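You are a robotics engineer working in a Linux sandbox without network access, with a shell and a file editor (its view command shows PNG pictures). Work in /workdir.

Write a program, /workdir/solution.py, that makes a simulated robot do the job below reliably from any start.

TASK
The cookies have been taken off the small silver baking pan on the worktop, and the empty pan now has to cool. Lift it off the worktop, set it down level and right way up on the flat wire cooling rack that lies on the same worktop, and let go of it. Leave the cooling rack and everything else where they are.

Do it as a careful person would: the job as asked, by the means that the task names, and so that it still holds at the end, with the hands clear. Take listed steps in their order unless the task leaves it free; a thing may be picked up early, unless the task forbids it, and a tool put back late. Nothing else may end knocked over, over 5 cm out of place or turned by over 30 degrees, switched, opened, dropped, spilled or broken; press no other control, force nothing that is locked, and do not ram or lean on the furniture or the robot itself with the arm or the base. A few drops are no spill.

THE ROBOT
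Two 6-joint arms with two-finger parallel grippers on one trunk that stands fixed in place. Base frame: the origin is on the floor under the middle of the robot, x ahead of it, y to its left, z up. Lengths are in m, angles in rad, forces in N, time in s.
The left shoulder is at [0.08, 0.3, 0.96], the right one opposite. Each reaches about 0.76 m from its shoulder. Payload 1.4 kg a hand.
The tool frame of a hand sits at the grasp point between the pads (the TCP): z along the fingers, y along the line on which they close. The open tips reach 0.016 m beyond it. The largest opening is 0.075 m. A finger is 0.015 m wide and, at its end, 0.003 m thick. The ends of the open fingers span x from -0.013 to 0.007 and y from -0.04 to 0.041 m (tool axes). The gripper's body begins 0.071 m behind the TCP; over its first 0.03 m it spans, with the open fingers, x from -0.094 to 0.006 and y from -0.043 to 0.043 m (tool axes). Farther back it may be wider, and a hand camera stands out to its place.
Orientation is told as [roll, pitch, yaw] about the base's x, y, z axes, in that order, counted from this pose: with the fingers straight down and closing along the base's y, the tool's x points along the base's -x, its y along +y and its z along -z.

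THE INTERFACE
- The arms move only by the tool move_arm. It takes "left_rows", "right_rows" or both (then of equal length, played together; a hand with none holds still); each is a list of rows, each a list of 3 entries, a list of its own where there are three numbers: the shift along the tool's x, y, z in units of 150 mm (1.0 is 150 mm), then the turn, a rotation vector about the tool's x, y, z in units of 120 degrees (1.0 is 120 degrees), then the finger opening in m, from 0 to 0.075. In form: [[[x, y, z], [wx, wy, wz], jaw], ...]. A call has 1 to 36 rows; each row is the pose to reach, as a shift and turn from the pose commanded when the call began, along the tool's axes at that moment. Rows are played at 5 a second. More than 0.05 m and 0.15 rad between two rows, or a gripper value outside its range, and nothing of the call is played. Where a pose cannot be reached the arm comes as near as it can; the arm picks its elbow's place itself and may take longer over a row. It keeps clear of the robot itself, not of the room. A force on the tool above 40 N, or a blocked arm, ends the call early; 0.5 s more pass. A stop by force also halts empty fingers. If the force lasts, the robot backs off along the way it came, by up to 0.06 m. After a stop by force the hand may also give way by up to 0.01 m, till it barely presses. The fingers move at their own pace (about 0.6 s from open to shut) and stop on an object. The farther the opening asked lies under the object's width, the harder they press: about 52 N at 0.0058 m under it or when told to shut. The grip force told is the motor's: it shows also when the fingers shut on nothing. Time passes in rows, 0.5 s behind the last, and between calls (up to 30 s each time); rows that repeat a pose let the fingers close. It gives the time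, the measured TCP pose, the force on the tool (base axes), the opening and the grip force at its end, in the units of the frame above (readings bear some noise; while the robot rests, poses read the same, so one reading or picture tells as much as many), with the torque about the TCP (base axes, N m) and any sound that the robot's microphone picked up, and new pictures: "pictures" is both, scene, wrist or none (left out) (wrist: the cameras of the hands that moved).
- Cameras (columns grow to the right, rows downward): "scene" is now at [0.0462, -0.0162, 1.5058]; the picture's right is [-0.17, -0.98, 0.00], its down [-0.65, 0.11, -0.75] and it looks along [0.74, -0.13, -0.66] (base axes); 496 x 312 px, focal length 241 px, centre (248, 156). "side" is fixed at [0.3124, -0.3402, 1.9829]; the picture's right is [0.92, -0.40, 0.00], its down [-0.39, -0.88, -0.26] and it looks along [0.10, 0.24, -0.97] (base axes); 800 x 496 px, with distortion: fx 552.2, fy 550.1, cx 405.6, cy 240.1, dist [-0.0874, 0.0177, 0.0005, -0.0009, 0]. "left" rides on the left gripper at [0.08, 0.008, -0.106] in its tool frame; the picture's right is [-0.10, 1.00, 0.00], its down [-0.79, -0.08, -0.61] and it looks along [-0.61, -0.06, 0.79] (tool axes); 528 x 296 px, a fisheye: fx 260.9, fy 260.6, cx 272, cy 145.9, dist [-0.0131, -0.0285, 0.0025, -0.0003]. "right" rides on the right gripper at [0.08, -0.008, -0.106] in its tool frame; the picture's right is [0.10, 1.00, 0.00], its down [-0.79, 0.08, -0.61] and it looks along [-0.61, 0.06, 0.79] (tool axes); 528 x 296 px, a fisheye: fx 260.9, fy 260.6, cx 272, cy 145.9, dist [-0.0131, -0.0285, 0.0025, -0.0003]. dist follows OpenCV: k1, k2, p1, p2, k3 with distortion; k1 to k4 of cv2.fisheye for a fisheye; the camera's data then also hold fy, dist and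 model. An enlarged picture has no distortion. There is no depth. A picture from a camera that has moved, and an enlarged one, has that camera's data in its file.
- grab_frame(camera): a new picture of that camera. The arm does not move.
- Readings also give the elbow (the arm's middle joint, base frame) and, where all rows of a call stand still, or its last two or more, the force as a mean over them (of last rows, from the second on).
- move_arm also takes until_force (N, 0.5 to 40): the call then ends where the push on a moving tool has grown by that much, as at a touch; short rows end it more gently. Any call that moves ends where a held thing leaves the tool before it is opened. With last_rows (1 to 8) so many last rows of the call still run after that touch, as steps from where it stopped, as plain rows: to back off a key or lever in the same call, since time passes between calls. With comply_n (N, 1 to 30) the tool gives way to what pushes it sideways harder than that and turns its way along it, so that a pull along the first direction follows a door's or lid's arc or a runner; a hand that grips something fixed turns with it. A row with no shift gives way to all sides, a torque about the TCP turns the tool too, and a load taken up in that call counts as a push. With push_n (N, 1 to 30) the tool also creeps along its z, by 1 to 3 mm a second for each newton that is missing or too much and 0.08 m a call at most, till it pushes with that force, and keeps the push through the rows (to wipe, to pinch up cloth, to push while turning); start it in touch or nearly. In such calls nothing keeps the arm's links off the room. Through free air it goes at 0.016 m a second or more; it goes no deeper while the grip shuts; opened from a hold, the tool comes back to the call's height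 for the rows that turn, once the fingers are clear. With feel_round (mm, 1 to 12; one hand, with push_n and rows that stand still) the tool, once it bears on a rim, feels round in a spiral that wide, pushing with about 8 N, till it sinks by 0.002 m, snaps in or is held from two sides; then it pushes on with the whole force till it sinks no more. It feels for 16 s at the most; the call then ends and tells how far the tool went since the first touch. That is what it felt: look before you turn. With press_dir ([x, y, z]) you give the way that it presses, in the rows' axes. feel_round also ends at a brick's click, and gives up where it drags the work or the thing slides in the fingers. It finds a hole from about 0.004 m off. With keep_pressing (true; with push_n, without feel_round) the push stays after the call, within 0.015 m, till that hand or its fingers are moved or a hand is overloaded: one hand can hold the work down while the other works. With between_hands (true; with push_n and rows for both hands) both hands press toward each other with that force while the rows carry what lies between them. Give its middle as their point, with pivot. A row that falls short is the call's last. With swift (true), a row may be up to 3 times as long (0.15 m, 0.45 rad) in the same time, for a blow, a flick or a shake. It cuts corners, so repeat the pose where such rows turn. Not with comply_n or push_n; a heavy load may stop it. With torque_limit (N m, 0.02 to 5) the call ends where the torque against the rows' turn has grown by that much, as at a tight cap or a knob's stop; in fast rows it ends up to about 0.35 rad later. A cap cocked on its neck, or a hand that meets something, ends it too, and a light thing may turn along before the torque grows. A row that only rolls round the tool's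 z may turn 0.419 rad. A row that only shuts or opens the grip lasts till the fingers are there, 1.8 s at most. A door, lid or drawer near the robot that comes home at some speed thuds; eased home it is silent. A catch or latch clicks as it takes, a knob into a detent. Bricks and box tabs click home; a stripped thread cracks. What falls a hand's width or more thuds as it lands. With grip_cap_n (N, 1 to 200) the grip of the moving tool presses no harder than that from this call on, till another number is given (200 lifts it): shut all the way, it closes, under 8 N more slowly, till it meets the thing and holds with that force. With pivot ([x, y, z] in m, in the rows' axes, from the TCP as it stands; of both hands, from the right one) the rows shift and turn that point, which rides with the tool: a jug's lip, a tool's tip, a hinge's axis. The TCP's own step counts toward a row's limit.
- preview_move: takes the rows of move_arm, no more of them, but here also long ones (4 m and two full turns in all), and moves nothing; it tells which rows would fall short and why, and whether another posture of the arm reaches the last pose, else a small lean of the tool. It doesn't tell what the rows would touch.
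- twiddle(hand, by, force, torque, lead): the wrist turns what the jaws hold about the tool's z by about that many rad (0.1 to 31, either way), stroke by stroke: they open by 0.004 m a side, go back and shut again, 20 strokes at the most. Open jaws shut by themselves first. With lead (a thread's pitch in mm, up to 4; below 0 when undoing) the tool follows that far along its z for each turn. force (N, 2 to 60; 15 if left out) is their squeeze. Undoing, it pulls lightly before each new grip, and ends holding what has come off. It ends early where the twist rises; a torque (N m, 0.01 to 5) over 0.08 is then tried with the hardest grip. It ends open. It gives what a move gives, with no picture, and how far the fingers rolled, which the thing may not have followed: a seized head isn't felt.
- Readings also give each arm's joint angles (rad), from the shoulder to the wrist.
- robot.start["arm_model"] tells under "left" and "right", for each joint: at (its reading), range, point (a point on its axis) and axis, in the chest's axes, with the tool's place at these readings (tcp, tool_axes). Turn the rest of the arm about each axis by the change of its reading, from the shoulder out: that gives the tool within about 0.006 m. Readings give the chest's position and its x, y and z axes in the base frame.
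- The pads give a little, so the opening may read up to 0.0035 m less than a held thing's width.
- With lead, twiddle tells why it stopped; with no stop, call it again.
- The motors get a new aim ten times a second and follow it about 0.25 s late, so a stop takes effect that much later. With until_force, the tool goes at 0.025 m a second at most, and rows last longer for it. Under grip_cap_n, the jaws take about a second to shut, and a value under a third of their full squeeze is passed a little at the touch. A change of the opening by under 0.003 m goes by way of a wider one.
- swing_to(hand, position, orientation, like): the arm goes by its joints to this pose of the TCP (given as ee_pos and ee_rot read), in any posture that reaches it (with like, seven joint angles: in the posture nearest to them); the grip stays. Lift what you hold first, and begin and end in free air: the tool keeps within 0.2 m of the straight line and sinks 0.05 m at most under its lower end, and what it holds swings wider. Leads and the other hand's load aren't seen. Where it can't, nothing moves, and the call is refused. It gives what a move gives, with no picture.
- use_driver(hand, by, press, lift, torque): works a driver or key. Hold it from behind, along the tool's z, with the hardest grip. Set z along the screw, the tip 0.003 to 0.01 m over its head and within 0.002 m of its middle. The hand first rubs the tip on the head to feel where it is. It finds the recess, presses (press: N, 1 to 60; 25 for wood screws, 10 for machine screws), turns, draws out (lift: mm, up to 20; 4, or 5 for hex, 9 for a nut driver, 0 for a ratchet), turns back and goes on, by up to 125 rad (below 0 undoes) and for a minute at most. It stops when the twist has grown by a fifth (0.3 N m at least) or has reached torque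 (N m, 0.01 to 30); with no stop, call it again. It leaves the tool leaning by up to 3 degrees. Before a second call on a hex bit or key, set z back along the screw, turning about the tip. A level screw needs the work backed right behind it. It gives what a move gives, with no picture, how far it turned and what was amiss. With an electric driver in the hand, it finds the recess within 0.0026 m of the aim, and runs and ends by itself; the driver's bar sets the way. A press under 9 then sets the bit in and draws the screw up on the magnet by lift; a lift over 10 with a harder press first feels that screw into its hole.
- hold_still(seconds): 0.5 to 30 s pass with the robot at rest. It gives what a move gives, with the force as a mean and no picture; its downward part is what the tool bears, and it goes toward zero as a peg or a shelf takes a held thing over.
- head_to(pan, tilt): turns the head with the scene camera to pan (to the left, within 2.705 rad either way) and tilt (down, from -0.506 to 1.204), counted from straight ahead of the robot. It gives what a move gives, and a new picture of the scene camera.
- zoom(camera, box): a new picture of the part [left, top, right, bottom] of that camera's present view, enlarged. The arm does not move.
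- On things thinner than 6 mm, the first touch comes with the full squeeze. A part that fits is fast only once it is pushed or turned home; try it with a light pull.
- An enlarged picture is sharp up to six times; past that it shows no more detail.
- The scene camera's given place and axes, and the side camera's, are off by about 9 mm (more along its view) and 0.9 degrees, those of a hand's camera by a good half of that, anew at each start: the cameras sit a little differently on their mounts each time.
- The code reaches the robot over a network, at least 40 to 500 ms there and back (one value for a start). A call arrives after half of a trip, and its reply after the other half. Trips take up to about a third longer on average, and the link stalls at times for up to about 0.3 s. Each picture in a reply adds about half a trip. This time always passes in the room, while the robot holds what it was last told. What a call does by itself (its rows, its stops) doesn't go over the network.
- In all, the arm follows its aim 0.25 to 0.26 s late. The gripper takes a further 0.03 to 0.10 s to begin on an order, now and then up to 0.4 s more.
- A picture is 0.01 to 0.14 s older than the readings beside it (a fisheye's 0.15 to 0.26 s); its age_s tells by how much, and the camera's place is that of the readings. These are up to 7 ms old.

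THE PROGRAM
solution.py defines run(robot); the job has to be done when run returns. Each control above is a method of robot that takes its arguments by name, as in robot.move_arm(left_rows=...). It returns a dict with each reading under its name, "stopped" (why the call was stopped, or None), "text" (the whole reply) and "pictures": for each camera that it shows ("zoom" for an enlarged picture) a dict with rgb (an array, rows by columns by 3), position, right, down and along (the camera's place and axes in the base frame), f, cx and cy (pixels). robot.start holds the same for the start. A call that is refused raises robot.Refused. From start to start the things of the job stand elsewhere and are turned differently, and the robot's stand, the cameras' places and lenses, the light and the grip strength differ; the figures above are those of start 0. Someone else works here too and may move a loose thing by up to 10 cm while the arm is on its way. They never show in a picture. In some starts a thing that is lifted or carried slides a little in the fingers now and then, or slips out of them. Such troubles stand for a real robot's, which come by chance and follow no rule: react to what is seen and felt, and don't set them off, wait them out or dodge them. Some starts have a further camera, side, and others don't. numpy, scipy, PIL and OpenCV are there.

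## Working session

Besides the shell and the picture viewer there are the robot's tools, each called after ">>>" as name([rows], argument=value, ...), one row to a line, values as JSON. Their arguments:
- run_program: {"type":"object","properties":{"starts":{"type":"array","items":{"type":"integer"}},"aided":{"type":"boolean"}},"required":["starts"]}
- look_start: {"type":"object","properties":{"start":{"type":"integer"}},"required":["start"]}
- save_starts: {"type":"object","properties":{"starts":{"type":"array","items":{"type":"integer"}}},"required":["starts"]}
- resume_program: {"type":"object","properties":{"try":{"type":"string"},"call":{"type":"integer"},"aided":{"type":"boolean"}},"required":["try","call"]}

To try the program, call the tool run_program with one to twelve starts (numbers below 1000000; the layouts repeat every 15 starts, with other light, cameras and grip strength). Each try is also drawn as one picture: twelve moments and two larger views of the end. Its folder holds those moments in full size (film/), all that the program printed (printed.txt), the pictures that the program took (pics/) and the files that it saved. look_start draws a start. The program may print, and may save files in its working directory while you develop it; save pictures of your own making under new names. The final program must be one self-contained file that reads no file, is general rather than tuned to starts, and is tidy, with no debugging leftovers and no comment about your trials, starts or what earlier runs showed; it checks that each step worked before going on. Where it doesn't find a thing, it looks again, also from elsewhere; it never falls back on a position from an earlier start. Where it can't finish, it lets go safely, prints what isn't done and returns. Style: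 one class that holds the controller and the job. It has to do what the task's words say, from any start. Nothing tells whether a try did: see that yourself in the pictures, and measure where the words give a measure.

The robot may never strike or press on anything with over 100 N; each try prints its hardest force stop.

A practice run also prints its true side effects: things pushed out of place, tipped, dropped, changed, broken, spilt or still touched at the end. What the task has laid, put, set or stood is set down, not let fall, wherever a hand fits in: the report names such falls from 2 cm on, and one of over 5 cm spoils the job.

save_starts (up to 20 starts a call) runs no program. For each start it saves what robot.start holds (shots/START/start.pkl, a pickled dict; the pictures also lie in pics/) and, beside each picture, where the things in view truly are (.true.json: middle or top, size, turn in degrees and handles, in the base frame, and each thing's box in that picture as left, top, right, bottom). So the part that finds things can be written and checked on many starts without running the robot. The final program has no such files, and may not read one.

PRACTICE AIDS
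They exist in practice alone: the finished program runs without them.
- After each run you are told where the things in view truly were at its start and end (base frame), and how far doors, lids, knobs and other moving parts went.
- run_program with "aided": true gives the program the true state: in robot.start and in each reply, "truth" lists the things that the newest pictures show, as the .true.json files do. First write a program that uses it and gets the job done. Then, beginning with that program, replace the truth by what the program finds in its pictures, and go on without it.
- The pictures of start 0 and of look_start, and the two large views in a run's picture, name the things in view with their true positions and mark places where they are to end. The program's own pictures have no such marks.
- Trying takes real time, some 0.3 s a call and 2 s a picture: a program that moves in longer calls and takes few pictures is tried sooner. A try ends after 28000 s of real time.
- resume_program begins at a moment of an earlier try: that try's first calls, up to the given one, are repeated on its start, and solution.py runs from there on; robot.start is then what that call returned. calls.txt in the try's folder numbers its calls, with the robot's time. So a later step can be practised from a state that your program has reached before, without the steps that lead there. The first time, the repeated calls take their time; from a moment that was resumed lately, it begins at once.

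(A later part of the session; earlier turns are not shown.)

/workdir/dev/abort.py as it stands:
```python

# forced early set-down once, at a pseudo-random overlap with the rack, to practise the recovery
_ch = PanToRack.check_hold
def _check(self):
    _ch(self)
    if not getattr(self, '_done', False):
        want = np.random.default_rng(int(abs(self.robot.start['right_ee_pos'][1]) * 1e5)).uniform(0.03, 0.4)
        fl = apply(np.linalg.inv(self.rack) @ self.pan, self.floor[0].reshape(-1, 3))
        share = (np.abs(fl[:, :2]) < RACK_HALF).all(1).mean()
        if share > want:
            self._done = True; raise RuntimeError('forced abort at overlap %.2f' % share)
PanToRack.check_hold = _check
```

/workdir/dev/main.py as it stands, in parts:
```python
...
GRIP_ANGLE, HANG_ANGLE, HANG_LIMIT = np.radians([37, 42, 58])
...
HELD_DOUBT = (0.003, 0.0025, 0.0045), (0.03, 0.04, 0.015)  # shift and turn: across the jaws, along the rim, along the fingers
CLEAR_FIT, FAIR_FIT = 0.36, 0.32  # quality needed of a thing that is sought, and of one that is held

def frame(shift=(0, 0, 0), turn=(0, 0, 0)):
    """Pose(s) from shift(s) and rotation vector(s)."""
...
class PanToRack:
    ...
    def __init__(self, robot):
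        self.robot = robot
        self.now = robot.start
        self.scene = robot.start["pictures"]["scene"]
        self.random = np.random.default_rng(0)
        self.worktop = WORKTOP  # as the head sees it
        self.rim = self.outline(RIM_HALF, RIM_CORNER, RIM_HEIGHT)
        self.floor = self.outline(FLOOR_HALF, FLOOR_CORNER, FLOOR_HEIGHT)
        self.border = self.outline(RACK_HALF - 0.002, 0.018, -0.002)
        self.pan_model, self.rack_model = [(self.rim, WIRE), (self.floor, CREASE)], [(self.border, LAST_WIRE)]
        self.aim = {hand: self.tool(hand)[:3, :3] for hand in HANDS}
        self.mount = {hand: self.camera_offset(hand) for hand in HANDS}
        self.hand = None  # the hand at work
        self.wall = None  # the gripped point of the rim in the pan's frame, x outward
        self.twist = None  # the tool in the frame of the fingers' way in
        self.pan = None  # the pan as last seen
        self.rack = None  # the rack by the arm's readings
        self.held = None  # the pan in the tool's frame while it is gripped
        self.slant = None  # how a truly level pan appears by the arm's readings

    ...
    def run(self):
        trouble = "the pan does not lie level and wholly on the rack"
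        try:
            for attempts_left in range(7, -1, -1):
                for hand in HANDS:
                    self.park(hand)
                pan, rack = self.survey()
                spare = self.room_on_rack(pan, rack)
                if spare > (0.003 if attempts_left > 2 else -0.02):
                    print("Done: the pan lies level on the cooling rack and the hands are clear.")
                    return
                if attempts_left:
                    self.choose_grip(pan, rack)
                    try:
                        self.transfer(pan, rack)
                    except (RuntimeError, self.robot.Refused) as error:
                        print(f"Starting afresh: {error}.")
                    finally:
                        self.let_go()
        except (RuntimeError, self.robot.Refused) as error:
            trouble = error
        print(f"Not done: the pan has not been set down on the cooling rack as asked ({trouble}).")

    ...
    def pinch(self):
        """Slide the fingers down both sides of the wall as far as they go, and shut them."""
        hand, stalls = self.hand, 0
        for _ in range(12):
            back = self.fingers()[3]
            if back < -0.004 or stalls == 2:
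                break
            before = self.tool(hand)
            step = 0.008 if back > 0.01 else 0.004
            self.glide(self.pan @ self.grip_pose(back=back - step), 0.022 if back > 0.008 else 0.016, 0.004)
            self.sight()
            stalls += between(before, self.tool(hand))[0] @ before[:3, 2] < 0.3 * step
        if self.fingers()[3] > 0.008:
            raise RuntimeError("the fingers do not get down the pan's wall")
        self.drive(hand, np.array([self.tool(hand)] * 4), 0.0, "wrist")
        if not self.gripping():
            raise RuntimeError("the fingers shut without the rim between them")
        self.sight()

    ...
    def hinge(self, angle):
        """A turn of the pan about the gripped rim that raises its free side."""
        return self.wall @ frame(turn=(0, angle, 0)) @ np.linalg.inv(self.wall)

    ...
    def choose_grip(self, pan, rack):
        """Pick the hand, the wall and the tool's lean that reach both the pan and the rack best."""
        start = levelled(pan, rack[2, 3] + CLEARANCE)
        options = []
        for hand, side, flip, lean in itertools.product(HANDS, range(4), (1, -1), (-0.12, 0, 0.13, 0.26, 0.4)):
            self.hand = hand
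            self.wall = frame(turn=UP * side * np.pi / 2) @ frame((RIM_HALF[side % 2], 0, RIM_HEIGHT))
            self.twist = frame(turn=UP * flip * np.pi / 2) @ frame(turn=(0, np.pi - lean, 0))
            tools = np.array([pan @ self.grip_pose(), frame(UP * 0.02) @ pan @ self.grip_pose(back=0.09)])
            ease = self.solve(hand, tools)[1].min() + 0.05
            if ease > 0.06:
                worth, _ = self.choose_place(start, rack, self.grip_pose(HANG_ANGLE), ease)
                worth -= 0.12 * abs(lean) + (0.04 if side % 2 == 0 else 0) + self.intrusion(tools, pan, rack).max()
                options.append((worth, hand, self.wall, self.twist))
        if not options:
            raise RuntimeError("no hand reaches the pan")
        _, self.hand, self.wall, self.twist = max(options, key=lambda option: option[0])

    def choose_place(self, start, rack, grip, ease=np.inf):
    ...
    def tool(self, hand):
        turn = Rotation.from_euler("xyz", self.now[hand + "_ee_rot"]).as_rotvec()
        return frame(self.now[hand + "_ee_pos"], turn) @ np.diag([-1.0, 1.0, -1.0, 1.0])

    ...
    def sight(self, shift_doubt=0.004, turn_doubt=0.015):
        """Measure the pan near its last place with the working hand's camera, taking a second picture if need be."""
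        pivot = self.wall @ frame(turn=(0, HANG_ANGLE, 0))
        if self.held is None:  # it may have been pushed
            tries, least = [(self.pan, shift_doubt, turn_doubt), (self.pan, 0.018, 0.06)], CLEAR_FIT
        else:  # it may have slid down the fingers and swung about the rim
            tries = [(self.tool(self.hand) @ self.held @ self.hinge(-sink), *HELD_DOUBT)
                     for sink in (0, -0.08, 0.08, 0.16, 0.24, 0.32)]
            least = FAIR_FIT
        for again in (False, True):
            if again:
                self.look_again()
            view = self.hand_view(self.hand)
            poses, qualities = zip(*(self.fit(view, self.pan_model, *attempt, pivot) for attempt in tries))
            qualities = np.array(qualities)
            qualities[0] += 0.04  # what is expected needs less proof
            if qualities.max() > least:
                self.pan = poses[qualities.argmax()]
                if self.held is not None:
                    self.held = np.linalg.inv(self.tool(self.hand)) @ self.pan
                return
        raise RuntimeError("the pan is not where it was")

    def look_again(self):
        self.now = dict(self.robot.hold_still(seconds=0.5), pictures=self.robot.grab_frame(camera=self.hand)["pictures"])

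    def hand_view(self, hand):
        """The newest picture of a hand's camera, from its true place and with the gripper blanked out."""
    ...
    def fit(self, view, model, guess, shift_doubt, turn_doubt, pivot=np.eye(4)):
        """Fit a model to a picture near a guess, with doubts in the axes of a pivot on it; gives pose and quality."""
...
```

```bash
cd /workdir; python3 - <<'E'
s=open('dev/main.py').read()
def rep(a,b):
    global s
    assert s.count(a)==1,(s.count(a),a); s=s.replace(a,b)
def block(start,end,new):
    global s
    a=s.index(start); b=s.index(end,a); s=s[:a]+new+s[b:]
block('        pivot = self.wall @ frame(turn=(0, HANG','    def look_again','''        pivot = self.wall @ frame(turn=(0, HANG_ANGLE, 0))
        for again in (False, True):
            if again:
                self.look_again()
            if self.held is None:  # it may have been pushed, or the readings are far off
                guess, least = self.pan, CLEAR_FIT
                tries = [(guess, shift_doubt, turn_doubt)]
                tries += [(frame(0.025 * way) @ guess, 0.018, 0.05) for way in (*pivot[:3, :3].T, *-pivot[:3, :3].T)]
            else:  # it may have slid down the fingers and swung about the rim
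                guess, least = self.tool(self.hand) @ self.held, FAIR_FIT
                tries = [(guess @ self.hinge(-sink), *HELD_DOUBT) for sink in (0, -0.08, 0.08, 0.16, 0.24, 0.32)]
            view = self.hand_view(self.hand)
            poses, qualities = map(np.array, zip(*(self.fit(view, self.pan_model, *each, pivot) for each in tries)))
            qualities[1:] -= 0.03  # what is not expected needs more proof
            qualities -= 2 * np.linalg.norm((poses - guess)[:, :3, 3], axis=1)
            if qualities.max() > least:
                self.pan = poses[qualities.argmax()]
                if self.held is not None:
                    self.held = np.linalg.inv(self.tool(self.hand)) @ self.pan
                return
        raise RuntimeError("the pan is not where it was")

''')
rep("(frame(0.025 * way) @ guess, 0.018, 0.05) for way in (*pivot[:3, :3].T, *-pivot[:3, :3].T)]","(guess @ frame(0.025 * way), 0.018, 0.05) for way in (*pivot[:3, :3].T, *-pivot[:3, :3].T)]")
rep("CLEAR_FIT, FAIR_FIT = 0.36, 0.32  # quality needed of a thing that is sought, and of one that is held","CLEAR_FIT, FAIR_FIT, WEAK_FIT = 0.36, 0.31, 0.27  # quality needed of a thing that is sought, followed, held")
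rep("guess, least = self.tool(self.hand) @ self.held, FAIR_FIT","guess, least = self.tool(self.hand) @ self.held, WEAK_FIT")
rep("guess, least = self.pan, CLEAR_FIT","guess, least = self.pan, FAIR_FIT")
rep("if back < -0.004 or stalls == 2:","if back < -0.006 or stalls == 3:")
rep("for attempts_left in range(7, -1, -1):","for attempts_left in range(12, -1, -1):")
rep('''                    self.choose_grip(pan, rack)
''','''                    choice = self.choose_grip(pan, rack)
''')
rep('''                        print(f"Starting afresh: {error}.")
''','''                        print(f"Starting afresh: {error}.")
                        self.failures.append(choice)
''')
rep('''        self.hand = None  # the hand at work
''','''        self.failures = []  # hand, kind of wall and lean of the grips that came to nothing
        self.hand = None  # the hand at work
''')
rep('''                options.append((worth, hand, self.wall, self.twist))
''','''                choice = hand, side % 2, lean
                worth -= 0.025 * sum(a == b for failure in self.failures for a, b in zip(failure, choice))
                options.append((worth, choice, hand, self.wall, self.twist))
''')
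rep('''        _, self.hand, self.wall, self.twist = max(options, key=lambda option: option[0])
''','''        _, choice, self.hand, self.wall, self.twist = max(options, key=lambda option: option[0])
        return choice
''')
open('dev/main.py','w').write(s)
E
cat dev/main.py dev/wrap.py dev/abort.py > solution.py
```

```text
(no output)
```

>>> run_program(starts=[17,18,19,29], aided=true)

```text
start 17: the program ran to its end; ended at 247 s after 136 calls; force stops 0; side effects: none; picture: runs/016_start17/film.png
truly, at the start (base frame, m): small baking pan middle [0.655, -0.119, 0.922], turned -166.0 degrees; cooling rack top [0.599, 0.165, 0.928], turned 1.0 degrees; cooling rack middle [0.599, 0.165, 0.919], turned 1.0 degrees; dish cloth middle [0.602, 0.508, 0.911], its own corners [[0.433, 0.667, 0.911], [0.444, 0.362, 0.912], [0.752, 0.361, 0.911], [0.741, 0.665, 0.911]], 100% lying open; top supply cupboard drawer middle [0.663, 0.378, 0.787], slid to 0.0 (shut 0.0, open 0.475); mini oven door middle [0.667, -0.451, 1.053], turned to -0.0 degrees (shut 0.0, open 88.0); second supply cupboard drawer middle [0.663, 0.378, 0.641], slid to 0.0 (shut 0.0, open 0.475); left supply cupboard cupboard door middle [0.465, -0.118, 0.515], turned to 0.0 degrees (shut 0.0, open 94.0)
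truly, at the end (base frame, m): small baking pan middle [0.575, 0.158, 0.94], turned -179.0 degrees; cooling rack top [0.599, 0.165, 0.928], turned 2.0 degrees; dish cloth middle [0.602, 0.508, 0.911], its own corners [[0.433, 0.667, 0.911], [0.444, 0.362, 0.912], [0.752, 0.361, 0.911], [0.741, 0.665, 0.911]], 100% lying open; mini oven door middle [0.667, -0.451, 1.053], turned to -0.0 degrees (shut 0.0, open 88.0)
truly, parts that move: top supply cupboard drawer slides from 0 (shut) to 475 (open) mm: 0 at the start, 0 to 0 on the way, 0 at the end; mini oven door turns from 0 (shut) to 88 (open) degrees: -0 at the start, -0 to -0 on the way, -0 at the end; second supply cupboard drawer slides from 0 (shut) to 475 (open) mm: 0 at the start, 0 to 0 on the way, 0 at the end; left supply cupboard cupboard door turns from 0 (shut) to 94 (open) degrees: 0 at the start, 0 to 0 on the way, 0 at the end
Starting afresh: the pan is sliding in the fingers.
Starting afresh: forced abort at overlap 0.18.
Done: the pan lies level on the cooling rack and the hands are clear.

start 18: the program ran to its end; ended at 224 s after 154 calls; force stops 0; side effects: none; picture: runs/016_start18/film.png
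truly, at the start (base frame, m): small baking pan middle [0.543, -0.168, 0.922], turned 64.0 degrees; cooling rack top [0.59, 0.143, 0.928], turned 0.0 degrees; cooling rack middle [0.59, 0.143, 0.919], turned 0.0 degrees; mini oven door middle [0.667, -0.351, 1.053], turned to -0.0 degrees (shut 0.0, open 88.0); top supply cupboard drawer middle [0.663, 0.478, 0.787], slid to 0.0 (shut 0.0, open 0.475); right supply cupboard cupboard door middle [0.465, -0.425, 0.515], turned to 0.0 degrees (shut 0.0, open 94.0); dish cloth middle [0.602, 0.608, 0.911], its own corners [[0.433, 0.767, 0.911], [0.444, 0.462, 0.912], [0.752, 0.461, 0.911], [0.741, 0.765, 0.911]], 100% lying open
truly, at the end (base frame, m): small baking pan middle [0.606, 0.145, 0.94], turned 1.0 degrees; cooling rack top [0.59, 0.143, 0.928], turned 0.0 degrees; dish cloth middle [0.602, 0.608, 0.911], its own corners [[0.433, 0.767, 0.911], [0.444, 0.462, 0.912], [0.752, 0.461, 0.911], [0.741, 0.765, 0.911]], 100% lying open; mini oven timer dial middle [0.653, -0.572, 1.004], turned to -0.0 degrees (shut 0.0, open 270.0); mini oven door middle [0.667, -0.351, 1.053], turned to -0.0 degrees (shut 0.0, open 88.0); mini oven temperature dial middle [0.653, -0.572, 1.102], turned to -0.0 degrees (shut 0.0, open 270.0)
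truly, parts that move: mini oven door turns from 0 (shut) to 88 (open) degrees: -0 at the start, -0 to -0 on the way, -0 at the end; top supply cupboard drawer slides from 0 (shut) to 475 (open) mm: 0 at the start, 0 to 0 on the way, 0 at the end; right supply cupboard cupboard door turns from 0 (shut) to 94 (open) degrees: 0 at the start, 0 to 0 on the way, 0 at the end; mini oven timer dial turns from 0 (shut) to 270 (open) degrees: -0 at the start, -0 to -0 on the way, -0 at the end; mini oven temperature dial turns from 0 (shut) to 270 (open) degrees: -0 at the start, -0 to -0 on the way, -0 at the end; left supply cupboard cupboard door turns from 0 (shut) to 94 (open) degrees: 0 at the start, 0 to 0 on the way, 0 at the end; second supply cupboard drawer slides from 0 (shut) to 475 (open) mm: 0 at the start, 0 to 0 on the way, 0 at the end
Starting afresh: forced abort at overlap 0.23.
Done: the pan lies level on the cooling rack and the hands are clear.

start 19: the program ran to its end; ended at 162 s after 107 calls; force stops 0; side effects: none; picture: runs/016_start19/film.png
truly, at the start (base frame, m): small baking pan middle [0.519, -0.227, 0.922], turned 81.0 degrees; cooling rack top [0.554, 0.163, 0.928], turned -108.0 degrees; cooling rack middle [0.554, 0.163, 0.919], turned -108.0 degrees; top supply cupboard drawer middle [0.663, 0.428, 0.787], slid to 0.0 (shut 0.0, open 0.475); dish cloth middle [0.602, 0.558, 0.911], its own corners [[0.433, 0.717, 0.911], [0.444, 0.412, 0.912], [0.752, 0.411, 0.911], [0.741, 0.715, 0.911]], 100% lying open; mini oven door middle [0.667, -0.401, 1.053], turned to -0.0 degrees (shut 0.0, open 88.0); right supply cupboard cupboard door middle [0.465, -0.475, 0.515], turned to 0.0 degrees (shut 0.0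, open 94.0); second supply cupboard drawer middle [0.663, 0.428, 0.641], slid to 0.0 (shut 0.0, open 0.475)
truly, at the end (base frame, m): small baking pan middle [0.562, 0.157, 0.94], turned 72.0 degrees; cooling rack top [0.56, 0.161, 0.928], turned -108.0 degrees; dish cloth middle [0.602, 0.558, 0.911], its own corners [[0.433, 0.717, 0.911], [0.444, 0.412, 0.912], [0.752, 0.411, 0.911], [0.741, 0.715, 0.911]], 100% lying open; mini oven door middle [0.667, -0.401, 1.053], turned to -0.0 degrees (shut 0.0, open 88.0); cooling rack middle [0.56, 0.161, 0.919], turned -108.0 degrees; mini oven timer dial middle [0.653, -0.622, 1.004], turned to -0.0 degrees (shut 0.0, open 270.0); mini oven temperature dial middle [0.653, -0.622, 1.102], turned to -0.0 degrees (shut 0.0, open 270.0)
truly, parts that move: top supply cupboard drawer slides from 0 (shut) to 475 (open) mm: 0 at the start, 0 to 0 on the way, 0 at the end; mini oven door turns from 0 (shut) to 88 (open) degrees: -0 at the start, -0 to -0 on the way, -0 at the end; right supply cupboard cupboard door turns from 0 (shut) to 94 (open) degrees: 0 at the start, 0 to 0 on the way, 0 at the end; second supply cupboard drawer slides from 0 (shut) to 475 (open) mm: 0 at the start, 0 to 0 on the way, 0 at the end; mini oven timer dial turns from 0 (shut) to 270 (open) degrees: -0 at the start, -0 to -0 on the way, -0 at the end; mini oven temperature dial turns from 0 (shut) to 270 (open) degrees: -0 at the start, -0 to -0 on the way, -0 at the end; left supply cupboard cupboard door turns from 0 (shut) to 94 (open) degrees: 0 at the start, 0 to 0 on the way, 0 at the end
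Starting afresh: forced abort at overlap 0.22.
Done: the pan lies level on the cooling rack and the hands are clear.

start 29: the program ran to its end; ended at 160 s after 99 calls; force stops 0; side effects: none; picture: runs/016_start29/film.png
truly, at the start (base frame, m): small baking pan middle [0.534, -0.127, 0.922], turned 149.0 degrees; cooling rack top [0.59, 0.187, 0.928], turned 0.0 degrees; cooling rack middle [0.59, 0.187, 0.919], turned 0.0 degrees; mini oven door middle [0.667, -0.351, 1.053], turned to -0.0 degrees (shut 0.0, open 88.0); top supply cupboard drawer middle [0.663, 0.478, 0.787], slid to 0.0 (shut 0.0, open 0.475); right supply cupboard cupboard door middle [0.465, -0.425, 0.515], turned to 0.0 degrees (shut 0.0, open 94.0); dish cloth middle [0.602, 0.608, 0.911], its own corners [[0.433, 0.767, 0.911], [0.444, 0.462, 0.912], [0.752, 0.461, 0.911], [0.741, 0.765, 0.911]], 100% lying open
truly, at the end (base frame, m): small baking pan middle [0.592, 0.187, 0.94], turned -176.0 degrees; cooling rack top [0.59, 0.187, 0.928], turned 0.0 degrees; dish cloth middle [0.602, 0.608, 0.911], its own corners [[0.433, 0.767, 0.911], [0.444, 0.462, 0.912], [0.752, 0.461, 0.911], [0.741, 0.765, 0.911]], 100% lying open; mini oven timer dial middle [0.653, -0.572, 1.004], turned to -0.0 degrees (shut 0.0, open 270.0); mini oven temperature dial middle [0.653, -0.572, 1.102], turned to -0.0 degrees (shut 0.0, open 270.0); mini oven door middle [0.667, -0.351, 1.053], turned to -0.0 degrees (shut 0.0, open 88.0); cooling rack middle [0.59, 0.187, 0.919], turned 0.0 degrees
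truly, parts that move: mini oven door turns from 0 (shut) to 88 (open) degrees: -0 at the start, -0 to -0 on the way, -0 at the end; top supply cupboard drawer slides from 0 (shut) to 475 (open) mm: 0 at the start, 0 to 0 on the way, 0 at the end; right supply cupboard cupboard door turns from 0 (shut) to 94 (open) degrees: 0 at the start, 0 to 0 on the way, 0 at the end; mini oven timer dial turns from 0 (shut) to 270 (open) degrees: -0 at the start, -0 to -0 on the way, -0 at the end; mini oven temperature dial turns from 0 (shut) to 270 (open) degrees: -0 at the start, -0 to -0 on the way, -0 at the end; left supply cupboard cupboard door turns from 0 (shut) to 94 (open) degrees: 0 at the start, 0 to 0 on the way, 0 at the end
Starting afresh: forced abort at overlap 0.27.
Done: the pan lies level on the cooling rack and the hands are clear.
```

```bash
cd /workdir; python3 dev/brief.py 016; python3 dev/down.py 016; python3 dev/show.py runs/016_start17 pinch lift carry | head -50
```

```text
runs/016_start17
   19 survey pan [ 654. -101.  917.] rel [  47. -286.] 13 tilt 0.5 q 0.57 0.45 | 0.52 0.50 room -274
   grip right short lean 23
   wrist q min 0.45 0.29 0.11 | held a 37..39 bk -7..-5 al 28 gf 51 looks 2
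   272 survey pan [ 600. -152.  918.] rel [  -8. -335.] 12 tilt 0.1 q 0.60 0.52 | 0.51 0.48 room -323
   grip right short lean 23
   wrist q min 0.39 0.23 0.07 | held a 41..45 bk -24..-14 al 7 gf 52 looks 9 | carry foot 38..43 tilt<=2; last foot 1
   658 survey pan [609.  -2. 929.] rel [   7. -186.] 14 tilt 6.6 q 0.57 0.46 | 0.53 0.50 room -inf
   grip left long lean 23
   wrist q min 0.43 0.27 0.13 | held a 37..39 bk -12..-7 al 9 gf 51 looks 15 | carry foot 33..46 tilt<=2; last foot 18
   1158 survey pan [573. 177. 936.] rel [-23.  -5.] -0 tilt 1.7 q 0.59 0.54 | 0.51 0.48 room 26
runs/016_start18
   19 survey pan [ 528. -173.  900.] rel [ -48. -311.] 64 tilt 0.7 q 0.63 0.48 | 0.53 0.48 room -329
   grip right long lean 0
   wrist q min 0.49 0.43 0.28 | held a 39..43 bk -11..-10 al 7 gf 58 looks 7 | carry foot 37..42 tilt<=2; last foot 11
   339 survey pan [538. -75. 913.] rel [ -37. -212.] 64 tilt 4.9 q 0.58 0.42 | 0.51 0.44 room -inf
   grip left long lean 7
   wrist q min 0.47 0.39 0.03 | held a 40..41 bk -12..-8 al 1 gf 58 looks 14 | carry foot 33..45 tilt<=4; last foot 17
   762 survey pan [582. 126. 919.] rel [  6. -10.] 44 tilt 0.2 q 0.54 0.41 | 0.54 0.46 room -28
   grip left short lean 23
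   wrist q min 0.36 0.19 0.17 | held a 38..42 bk -8..-2 al 6 gf 59 looks 15 | carry foot 19..28 tilt<=3; last foot 17
   1293 survey pan [596. 140. 918.] rel [17.  2.] 0 tilt 0.7 q 0.53 0.48 | 0.51 0.45 room 30
runs/016_start19
   19 survey pan [ 519. -227.  913.] rel [-381.  -91.] 10 tilt 0.2 q 0.64 0.56 | 0.52 0.45 room -319
   grip right long lean 23
   wrist q min 0.47 0.32 0.26 | held a 38..43 bk -12..-9 al 4 gf 54 looks 8 | carry foot 30..38 tilt<=2; last foot 0
   388 survey pan [ 517. -161.  922.] rel [-318.  -71.] 9 tilt 4.3 q 0.64 0.57 | 0.52 0.48 room -inf
   grip left long lean 23
   wrist q min 0.55 0.42 0.26 | held a 37..39 bk -13..-8 al 7 gf 54 looks 15 | carry foot 33..48 tilt<=4; last foot 17
   851 survey pan [555. 159. 930.] rel [-3. -5.] 1 tilt 0.7 q 0.59 0.53 | 0.54 0.46 room 25
runs/016_start29
   19 survey pan [ 540. -132.  909.] rel [ -52. -314.] 149 tilt 0.8 q 0.65 0.53 | 0.54 0.48 room -323
   grip left short lean 0
   wrist q min 0.58 0.41 0.32 | held a 38..41 bk -9..-7 al 3 gf 51 looks 9 | carry foot 38..41 tilt<=1; last foot 18
   418 survey pan [554. -10. 919.] rel [ -38. -193.] 150 tilt 4.9 q 0.60 0.49 | 0.54 0.49 room -inf
   grip left short lean 7
   wrist q min 0.46 0.34 0.25 | held a 38..38 bk -11..-8 al 5 gf 51 looks 15 | carry foot 35..47 tilt<=2; last foot 18
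   855 survey pan [596. 185. 923.] rel [4. 2.] 3 tilt 1.1 q 0.52 0.46 | 0.57 0.49 room 26
016_start17 foot  0 top  3 lag  12 | -0/7 -0/3 -3/1 0/-4 -0/-9 [Y -17..-16 true -18..-18] | open -1
016_start17 foot 43 top 51 lag  30 | -3/28 -4/26 -5/27 -3/24 -1/21 -3/18 -3/17 -2/14 -3/12 -2/9 -4/8 -2/4 -1/1 -1/-3 [Y -17..4 true -17..11] | open 1
016_start17 foot 18 top 31 lag  14 | -3/13 -0/8 -1/4 -0/-0 [Y 3..14 true 0..2] | open 3
016_start18 foot 38 top 45 lag  13 | -3/12 -2/9 -6/10 -3/9 -2/5 -3/4 -2/1 -1/-3 -0/-8 [Y -5..5 true -7..4] | open 0
016_start18 foot 31 top 52 lag  11 | -4/10 -8/14 -1/10 -1/6 [Y -2..4 true -1..9] | open 2
016_start18 foot 17 top 35 lag  19 | -2/16 -2/13 -2/10 -3/8 -2/5 -2/2 -3/0 -0/-4 -0/-9 [n 4..18 true 0..0] -0/-14 [n 3..19 true 0..1] -0/-18 [n 4..21 true 0..5] -0/-23 [n 2..25 true -1..9] -0/-28 [n 1..29 true -1..14] -1/-32 | open 3
016_start19 foot 38 top 44 lag  23 | -4/22 -4/21 -4/20 -3/18 -1/14 -2/11 -3/8 -2/5 -3/3 -2/-0 -1/-4 -1/-8 [Y -11..10 true -18..9] | open -2
016_start19 foot 41 top 62 lag  20 | -8/23 -5/23 -3/21 -3/19 -1/15 -2/12 -3/10 -2/7 -1/4 -2/0 -0/-4 0/-9 [Y -10..2 true -1..16] | open 4
016_start29 foot 40 top 44 lag  29 | -1/25 -3/23 -6/24 -4/23 -2/20 -1/16 -2/13 -2/10 -2/7 -1/3 -1/-1 [Y 1..6 true 0..5] | open 0
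016_start29 foot 35 top 42 lag  14 | -7/15 -5/16 -1/12 -1/8 [Y 0..7 true 0..6] | open 1
19 survey pan [ 654.4 -100.8  917.3] 15 tilt 0.5 q 0.57 0.45 0.23 36 rack [596.7 183.2] q 0.52 0.50 2 cpu 2.4 scans [39.1 37.6 -0.2  1.8 23.5 23.5]
   room -274
21 grip right [-127.8    0. ] lean 23 cpu 1.1
149 pinch    a 37 out  0.5 al  0.5 bk 18.9 q 0.47 0.31 0.24 n19 nose -3.3 roll -1.5 low -26 gap21.9 gf  0 Fz -1 | err [ -2.  -6. -17.] yaw -5 tilt 0 foot   0
165 pinch    a 37 out -3.3 al  0.1 bk 11.8 q 0.46 0.32 0.24 n18 nose -3.3 roll -1.4 low -26 gap21.9 gf  0 Fz -1 | err [ -1.  -5. -17.] yaw -5 tilt 0 foot   0
181 pinch    a 38 out -3.9 al -0.2 bk  5.4 q 0.48 0.34 0.24 n18 nose -3.4 roll -1.4 low -25 gap21.9 gf  0 Fz  1 | err [ -1.  -5. -16.] yaw -4 tilt 0 foot   0
197 pinch    a 38 out  2.8 al 28.0 bk -7.8 q 0.52 0.52 0.14 n13 nose -4.9 roll -3.0 low -25 gap16.0 gf  0 Fz  2 | err [ -9.  21. -11.] yaw -5 tilt 0 foot   0
213 pinch    a 39 out  2.0 al 27.4 bk -7.1 q 0.51 0.49 0.11 n14 nose -4.9 roll -3.3 low -26 gap 7.8 gf 51 Fz  0 | err [ -8.  21. -11.] yaw -5 tilt 0 foot   0
228 lift     a 39 out  2.0 al 28.4 bk -5.2 q 0.51 0.50 0.12 n14 nose -0.3 roll -0.2 low -11 gap 7.8 gf 51 Fz -3 | err [ -9.  24. -12.] yaw -4 tilt 1 foot   0
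272 survey pan [ 599.8 -152.5  917.9] 14 tilt 0.1 q 0.60 0.52 0.26 36 rack [595.4 183. ] q 0.51 0.48 2 cpu 2.5 scans [31.7 33.7  5.3  1.5 23.5 24.1]
   room -323
274 grip right [-127.8    0. ] lean 23 cpu 1.1
386 pinch    a 36 out  2.5 al -0.8 bk 17.3 q 0.41 0.31 0.22 n15 nose -2.8 roll -0.7 low -24 gap21.8 gf  0 Fz  0 | err [ -4.  -2. -17.] yaw -5 tilt 0 foot   0
402 pinch    a 37 out  1.7 al -2.7 bk  8.8 q 0.43 0.27 0.24 n18 nose -3.0 roll -0.6 low -23 gap21.8 gf  0 Fz  0 | err [ -2.  -4. -16.] yaw -5 tilt 0 foot   0
418 pinch    a 37 out  2.0 al  0.2 bk  4.0 q 0.45 0.31 0.24 n18 nose -3.1 roll -0.7 low -23 gap21.8 gf  0 Fz -0 | err [ -2.  -4. -16.] yaw -5 tilt 0 foot   0
434 pinch    a 37 out -0.9 al  0.1 bk -0.4 q 0.46 0.35 0.24 n16 nose -3.0 roll -1.0 low -22 gap15.6 gf  0 Fz -1 | err [ -2.  -5. -15.] yaw -5 tilt 0 foot   0
450 pinch    a 37 out -0.7 al -0.4 bk -3.7 q 0.48 0.52 0.14 n14 nose -3.0 roll -0.8 low -22 gap15.6 gf  0 Fz  1 | err [ -3.  -5. -15.] yaw -5 tilt 0 foot   0
466 pinch    a 41 out -3.9 al  5.8 bk-25.4 q 0.47 0.46 0.14 n14 nose -6.3 roll -1.9 low -20 gap15.6 gf  0 Fz  1 | err [-15.   3.  -5.] yaw -4 tilt 0 foot   0
482 pinch    a 41 out -2.6 al  6.9 bk-26.0 q 0.51 0.50 0.12 n13 nose -6.0 roll -1.7 low -20 gap 7.7 gf 51 Fz  1 | err [-17.   3.  -5.] yaw -4 tilt 0 foot   0
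497 lift     a 41 out -2.2 al  7.2 bk-23.7 q 0.50 0.47 0.11 n13 nose -0.5 roll -0.2 low  -6 gap 7.7 gf 51 Fz -4 | err [-17.   6.  -6.] yaw -2 tilt 1 foot   0
512 lift     a 44 out -3.0 al  6.9 bk-21.6 q 0.39 0.28 0.14 n12 nose -5.0 roll  0.1 low  -3 gap 7.8 gf 51 Fz -3 | err [-17.   5.  -6.] yaw -3 tilt 6 foot  -2
526 lift     a 45 out -1.6 al  6.1 bk-20.1 q 0.39 0.23 0.09 n13 nose -1.4 roll  0.3 low  24 gap 7.8 gf 51 Fz -1 | err [-14.   4.  -8.] yaw -3 tilt 2 foot  29
540 lift     a 45 out -0.8 al  5.2 bk-22.7 q 0.43 0.32 0.11 n12 nose -0.0 roll -0.8 low  31 gap 7.8 gf 51 Fz -2 | err [-15.   3.  -7.] yaw -3 tilt 1 foot  37
545 moved_rack [22.5 22.5] [-3.  1.] -2 
559 carry    a 45 out -0.7 al  4.3 bk-22.5 q 0.51 0.44 0.07 n12 nose  1.7 roll  1.2 low  33 gap 7.8 gf 51 Fz -1 | err [-14.   1.  -8.] yaw -4 tilt 1 foot  43
574 carry    a 45 out -1.4 al  3.7 bk-22.8 q 0.49 0.40 0.10 n12 nose  0.9 roll  0.7 low  30 gap 7.8 gf 51 Fz -3 | err [-14.  -2.  -7.] yaw -5 tilt 1 foot  38
589 carry    a 45 out -1.9 al  3.0 bk-20.2 q 0.45 0.39 0.12 n13 nose  1.5 roll  1.2 low  30 gap 7.8 gf 51 Fz -3 | err [-12.  -5.  -8.] yaw -5 tilt 1 foot  41
604 carry    a 44 out -0.5 al  2.5 bk-17.5 q 0.42 0.35 0.23 n13 nose  2.0 roll  0.9 low  34 gap 7.8 gf 51 Fz -5 | err [-8. -7. -7.] yaw -6 tilt 2 foot  43
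658 survey pan [609.3  -1.7 929.2] 16 tilt 6.6 q 0.57 0.46 0.22 36 rack [595.4 183.5] q 0.53 0.50 2 cpu 2.8 scans [ 1.1 30.   5.8  1.3 19.6 19.5]
   room -inf
660 grip left [ 0.  97.8] lean 23 cpu 1.1
756 pinch    a 37 out  0.1 al  0.4 bk 26.5 q 0.52 0.42 0.31 n21 nose -0.6 roll  1.8 low  21 gap21.9 gf  0 Fz  0 | err [ 6.  6. 14.] yaw -1 tilt 6 foot  -2
772 pinch    a 37 out -0.2 al -1.3 bk 17.7 q 0.52 0.42 0.27 n19 nose -0.6 roll  2.0 low  22 gap21.9 gf  0 Fz  0 | err [ 5.  6. 15.] yaw -1 tilt 6 foot  -2
788 pinch    a 37 out  5.2 al  2.7 bk 13.5 q 0.50 0.41 0.32 n19 nose -0.9 roll  2.0 low  20 gap21.9 gf  0 Fz  2 | err [11.  0. 13.] yaw -0 tilt 6 foot  -2
804 pinch    a 37 out -0.3 al  0.2 bk  6.1 q 0.51 0.37 0.13 n20 nose -1.0 roll  1.8 low  19 gap21.9 gf  0 Fz -2 | err [11. -0. 12.] yaw -1 tilt 6 foot  -2
820 pinch    a 37 out  0.0 al  1.4 bk  0.9 q 0.52 0.48 0.30 n16 nose -1.2 roll  1.7 low  18 gap16.0 gf  0 Fz -0 | err [11.  1. 12.] yaw -1 tilt 6 foot  -2
836 pinch    a 37 out -0.3 al -1.3 bk -2.8 q 0.53 0.50 0.30 n16 nose -1.2 roll  1.9 low  19 gap16.0 gf  0 Fz  2 | err [12.  2. 12.] yaw -1 tilt 6 foot  -2
852 pinch    a 37 out -0.1 al  0.8 bk -5.7 q 0.52 0.48 0.29 n16 nose -1.1 roll  1.8 low  19 gap16.0 gf  0 Fz -1 | err [13.  1. 12.] yaw  0 tilt 6 foot  -2
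868 pinch    a 37 out -1.4 al  1.1 bk -5.5 q 0.53 0.48 0.29 n15 nose -0.9 roll  1.9 low  18 gap16.0 gf  0 Fz  0 | err [13.  2. 11.] yaw  0 tilt 6 foot  -2
884 pinch    a 37 out -3.1 al -2.4 bk -7.0 q 0.51 0.42 0.29 n15 nose -1.0 roll  2.0 low  18 gap16.0 gf  0 Fz -1 | err [12.  3. 11.] yaw  1 tilt 6 foot  -2
900 pinch    a 38 out -1.4 al -2.6 bk -8.0 q 0.55 0.48 0.31 n15 nose -1.1 roll  2.1 low  18 gap 7.3 gf 51 Fz  1 | err [12.  4. 12.] yaw  1 tilt 6 foot  -2
915 lift     a 38 out -1.2 al -3.2 bk -7.5 q 0.48 0.35 0.29 n15 nose  1.2 roll -0.2 low  34 gap 7.3 gf 51 Fz  4 | err [12.  5. 14.] yaw  2 tilt 1 foot  19
930 lift     a 37 out -1.3 al -3.9 bk -7.5 q 0.53 0.50 0.25 n15 nose  0.3 roll  1.7 low  33 gap 7.3 gf 51 Fz -4 | err [11.  5. 15.] yaw  0 tilt 2 foot  17
944 lift     a 38 out -1.1 al -3.5 bk-10.1 q 0.54 0.50 0.27 n14 nose -1.0 roll  2.0 low  35 gap 7.3 gf 52 Fz -5 | err [10.  5. 16.] yaw -0 tilt 2 foot  18
958 lift     a 38 out -1.9 al -4.6 bk-11.4 q 0.55 0.49 0.26 n14 nose -0.2 roll  0.8 low  38 gap 7.3 gf 51 Fz -2 | err [ 7.  6. 17.] yaw  1 tilt 1 foot  20
972 lift     a 38 out -2.1 al -5.1 bk-11.6 q 0.50 0.38 0.29 n13 nose  0.3 roll  0.5 low  42 gap 7.3 gf 51 Fz -4 | err [ 7.  6. 17.] yaw  0 tilt 1 foot  24
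986 lift     a 38 out -1.6 al -5.6 bk-11.1 q 0.45 0.31 0.28 n14 nose  0.6 roll -0.1 low  47 gap 7.3 gf 51 Fz -5 | err [ 7.  6. 17.] yaw  0 tilt 1 foot  28
991 moved_rack [7.6 7.6] [ -7. -13.] -2 
1005 carry    a 38 out -1.2 al -6.0 bk-10.5 q 0.43 0.27 0.29 n14 nose  1.9 roll -0.3 low  54 gap 7.3 gf 51 Fz -4 | err [ 8.  9. 18.] yaw  0 tilt 2 foot  35
1020 carry    a 39 out -0.8 al -6.2 bk -9.5 q 0.45 0.30 0.27 n14 nose  1.4 roll -1.1 low  56 gap 7.3 gf 51 Fz -1 | err [ 8.  7. 16.] yaw  1 tilt 2 foot  39
```

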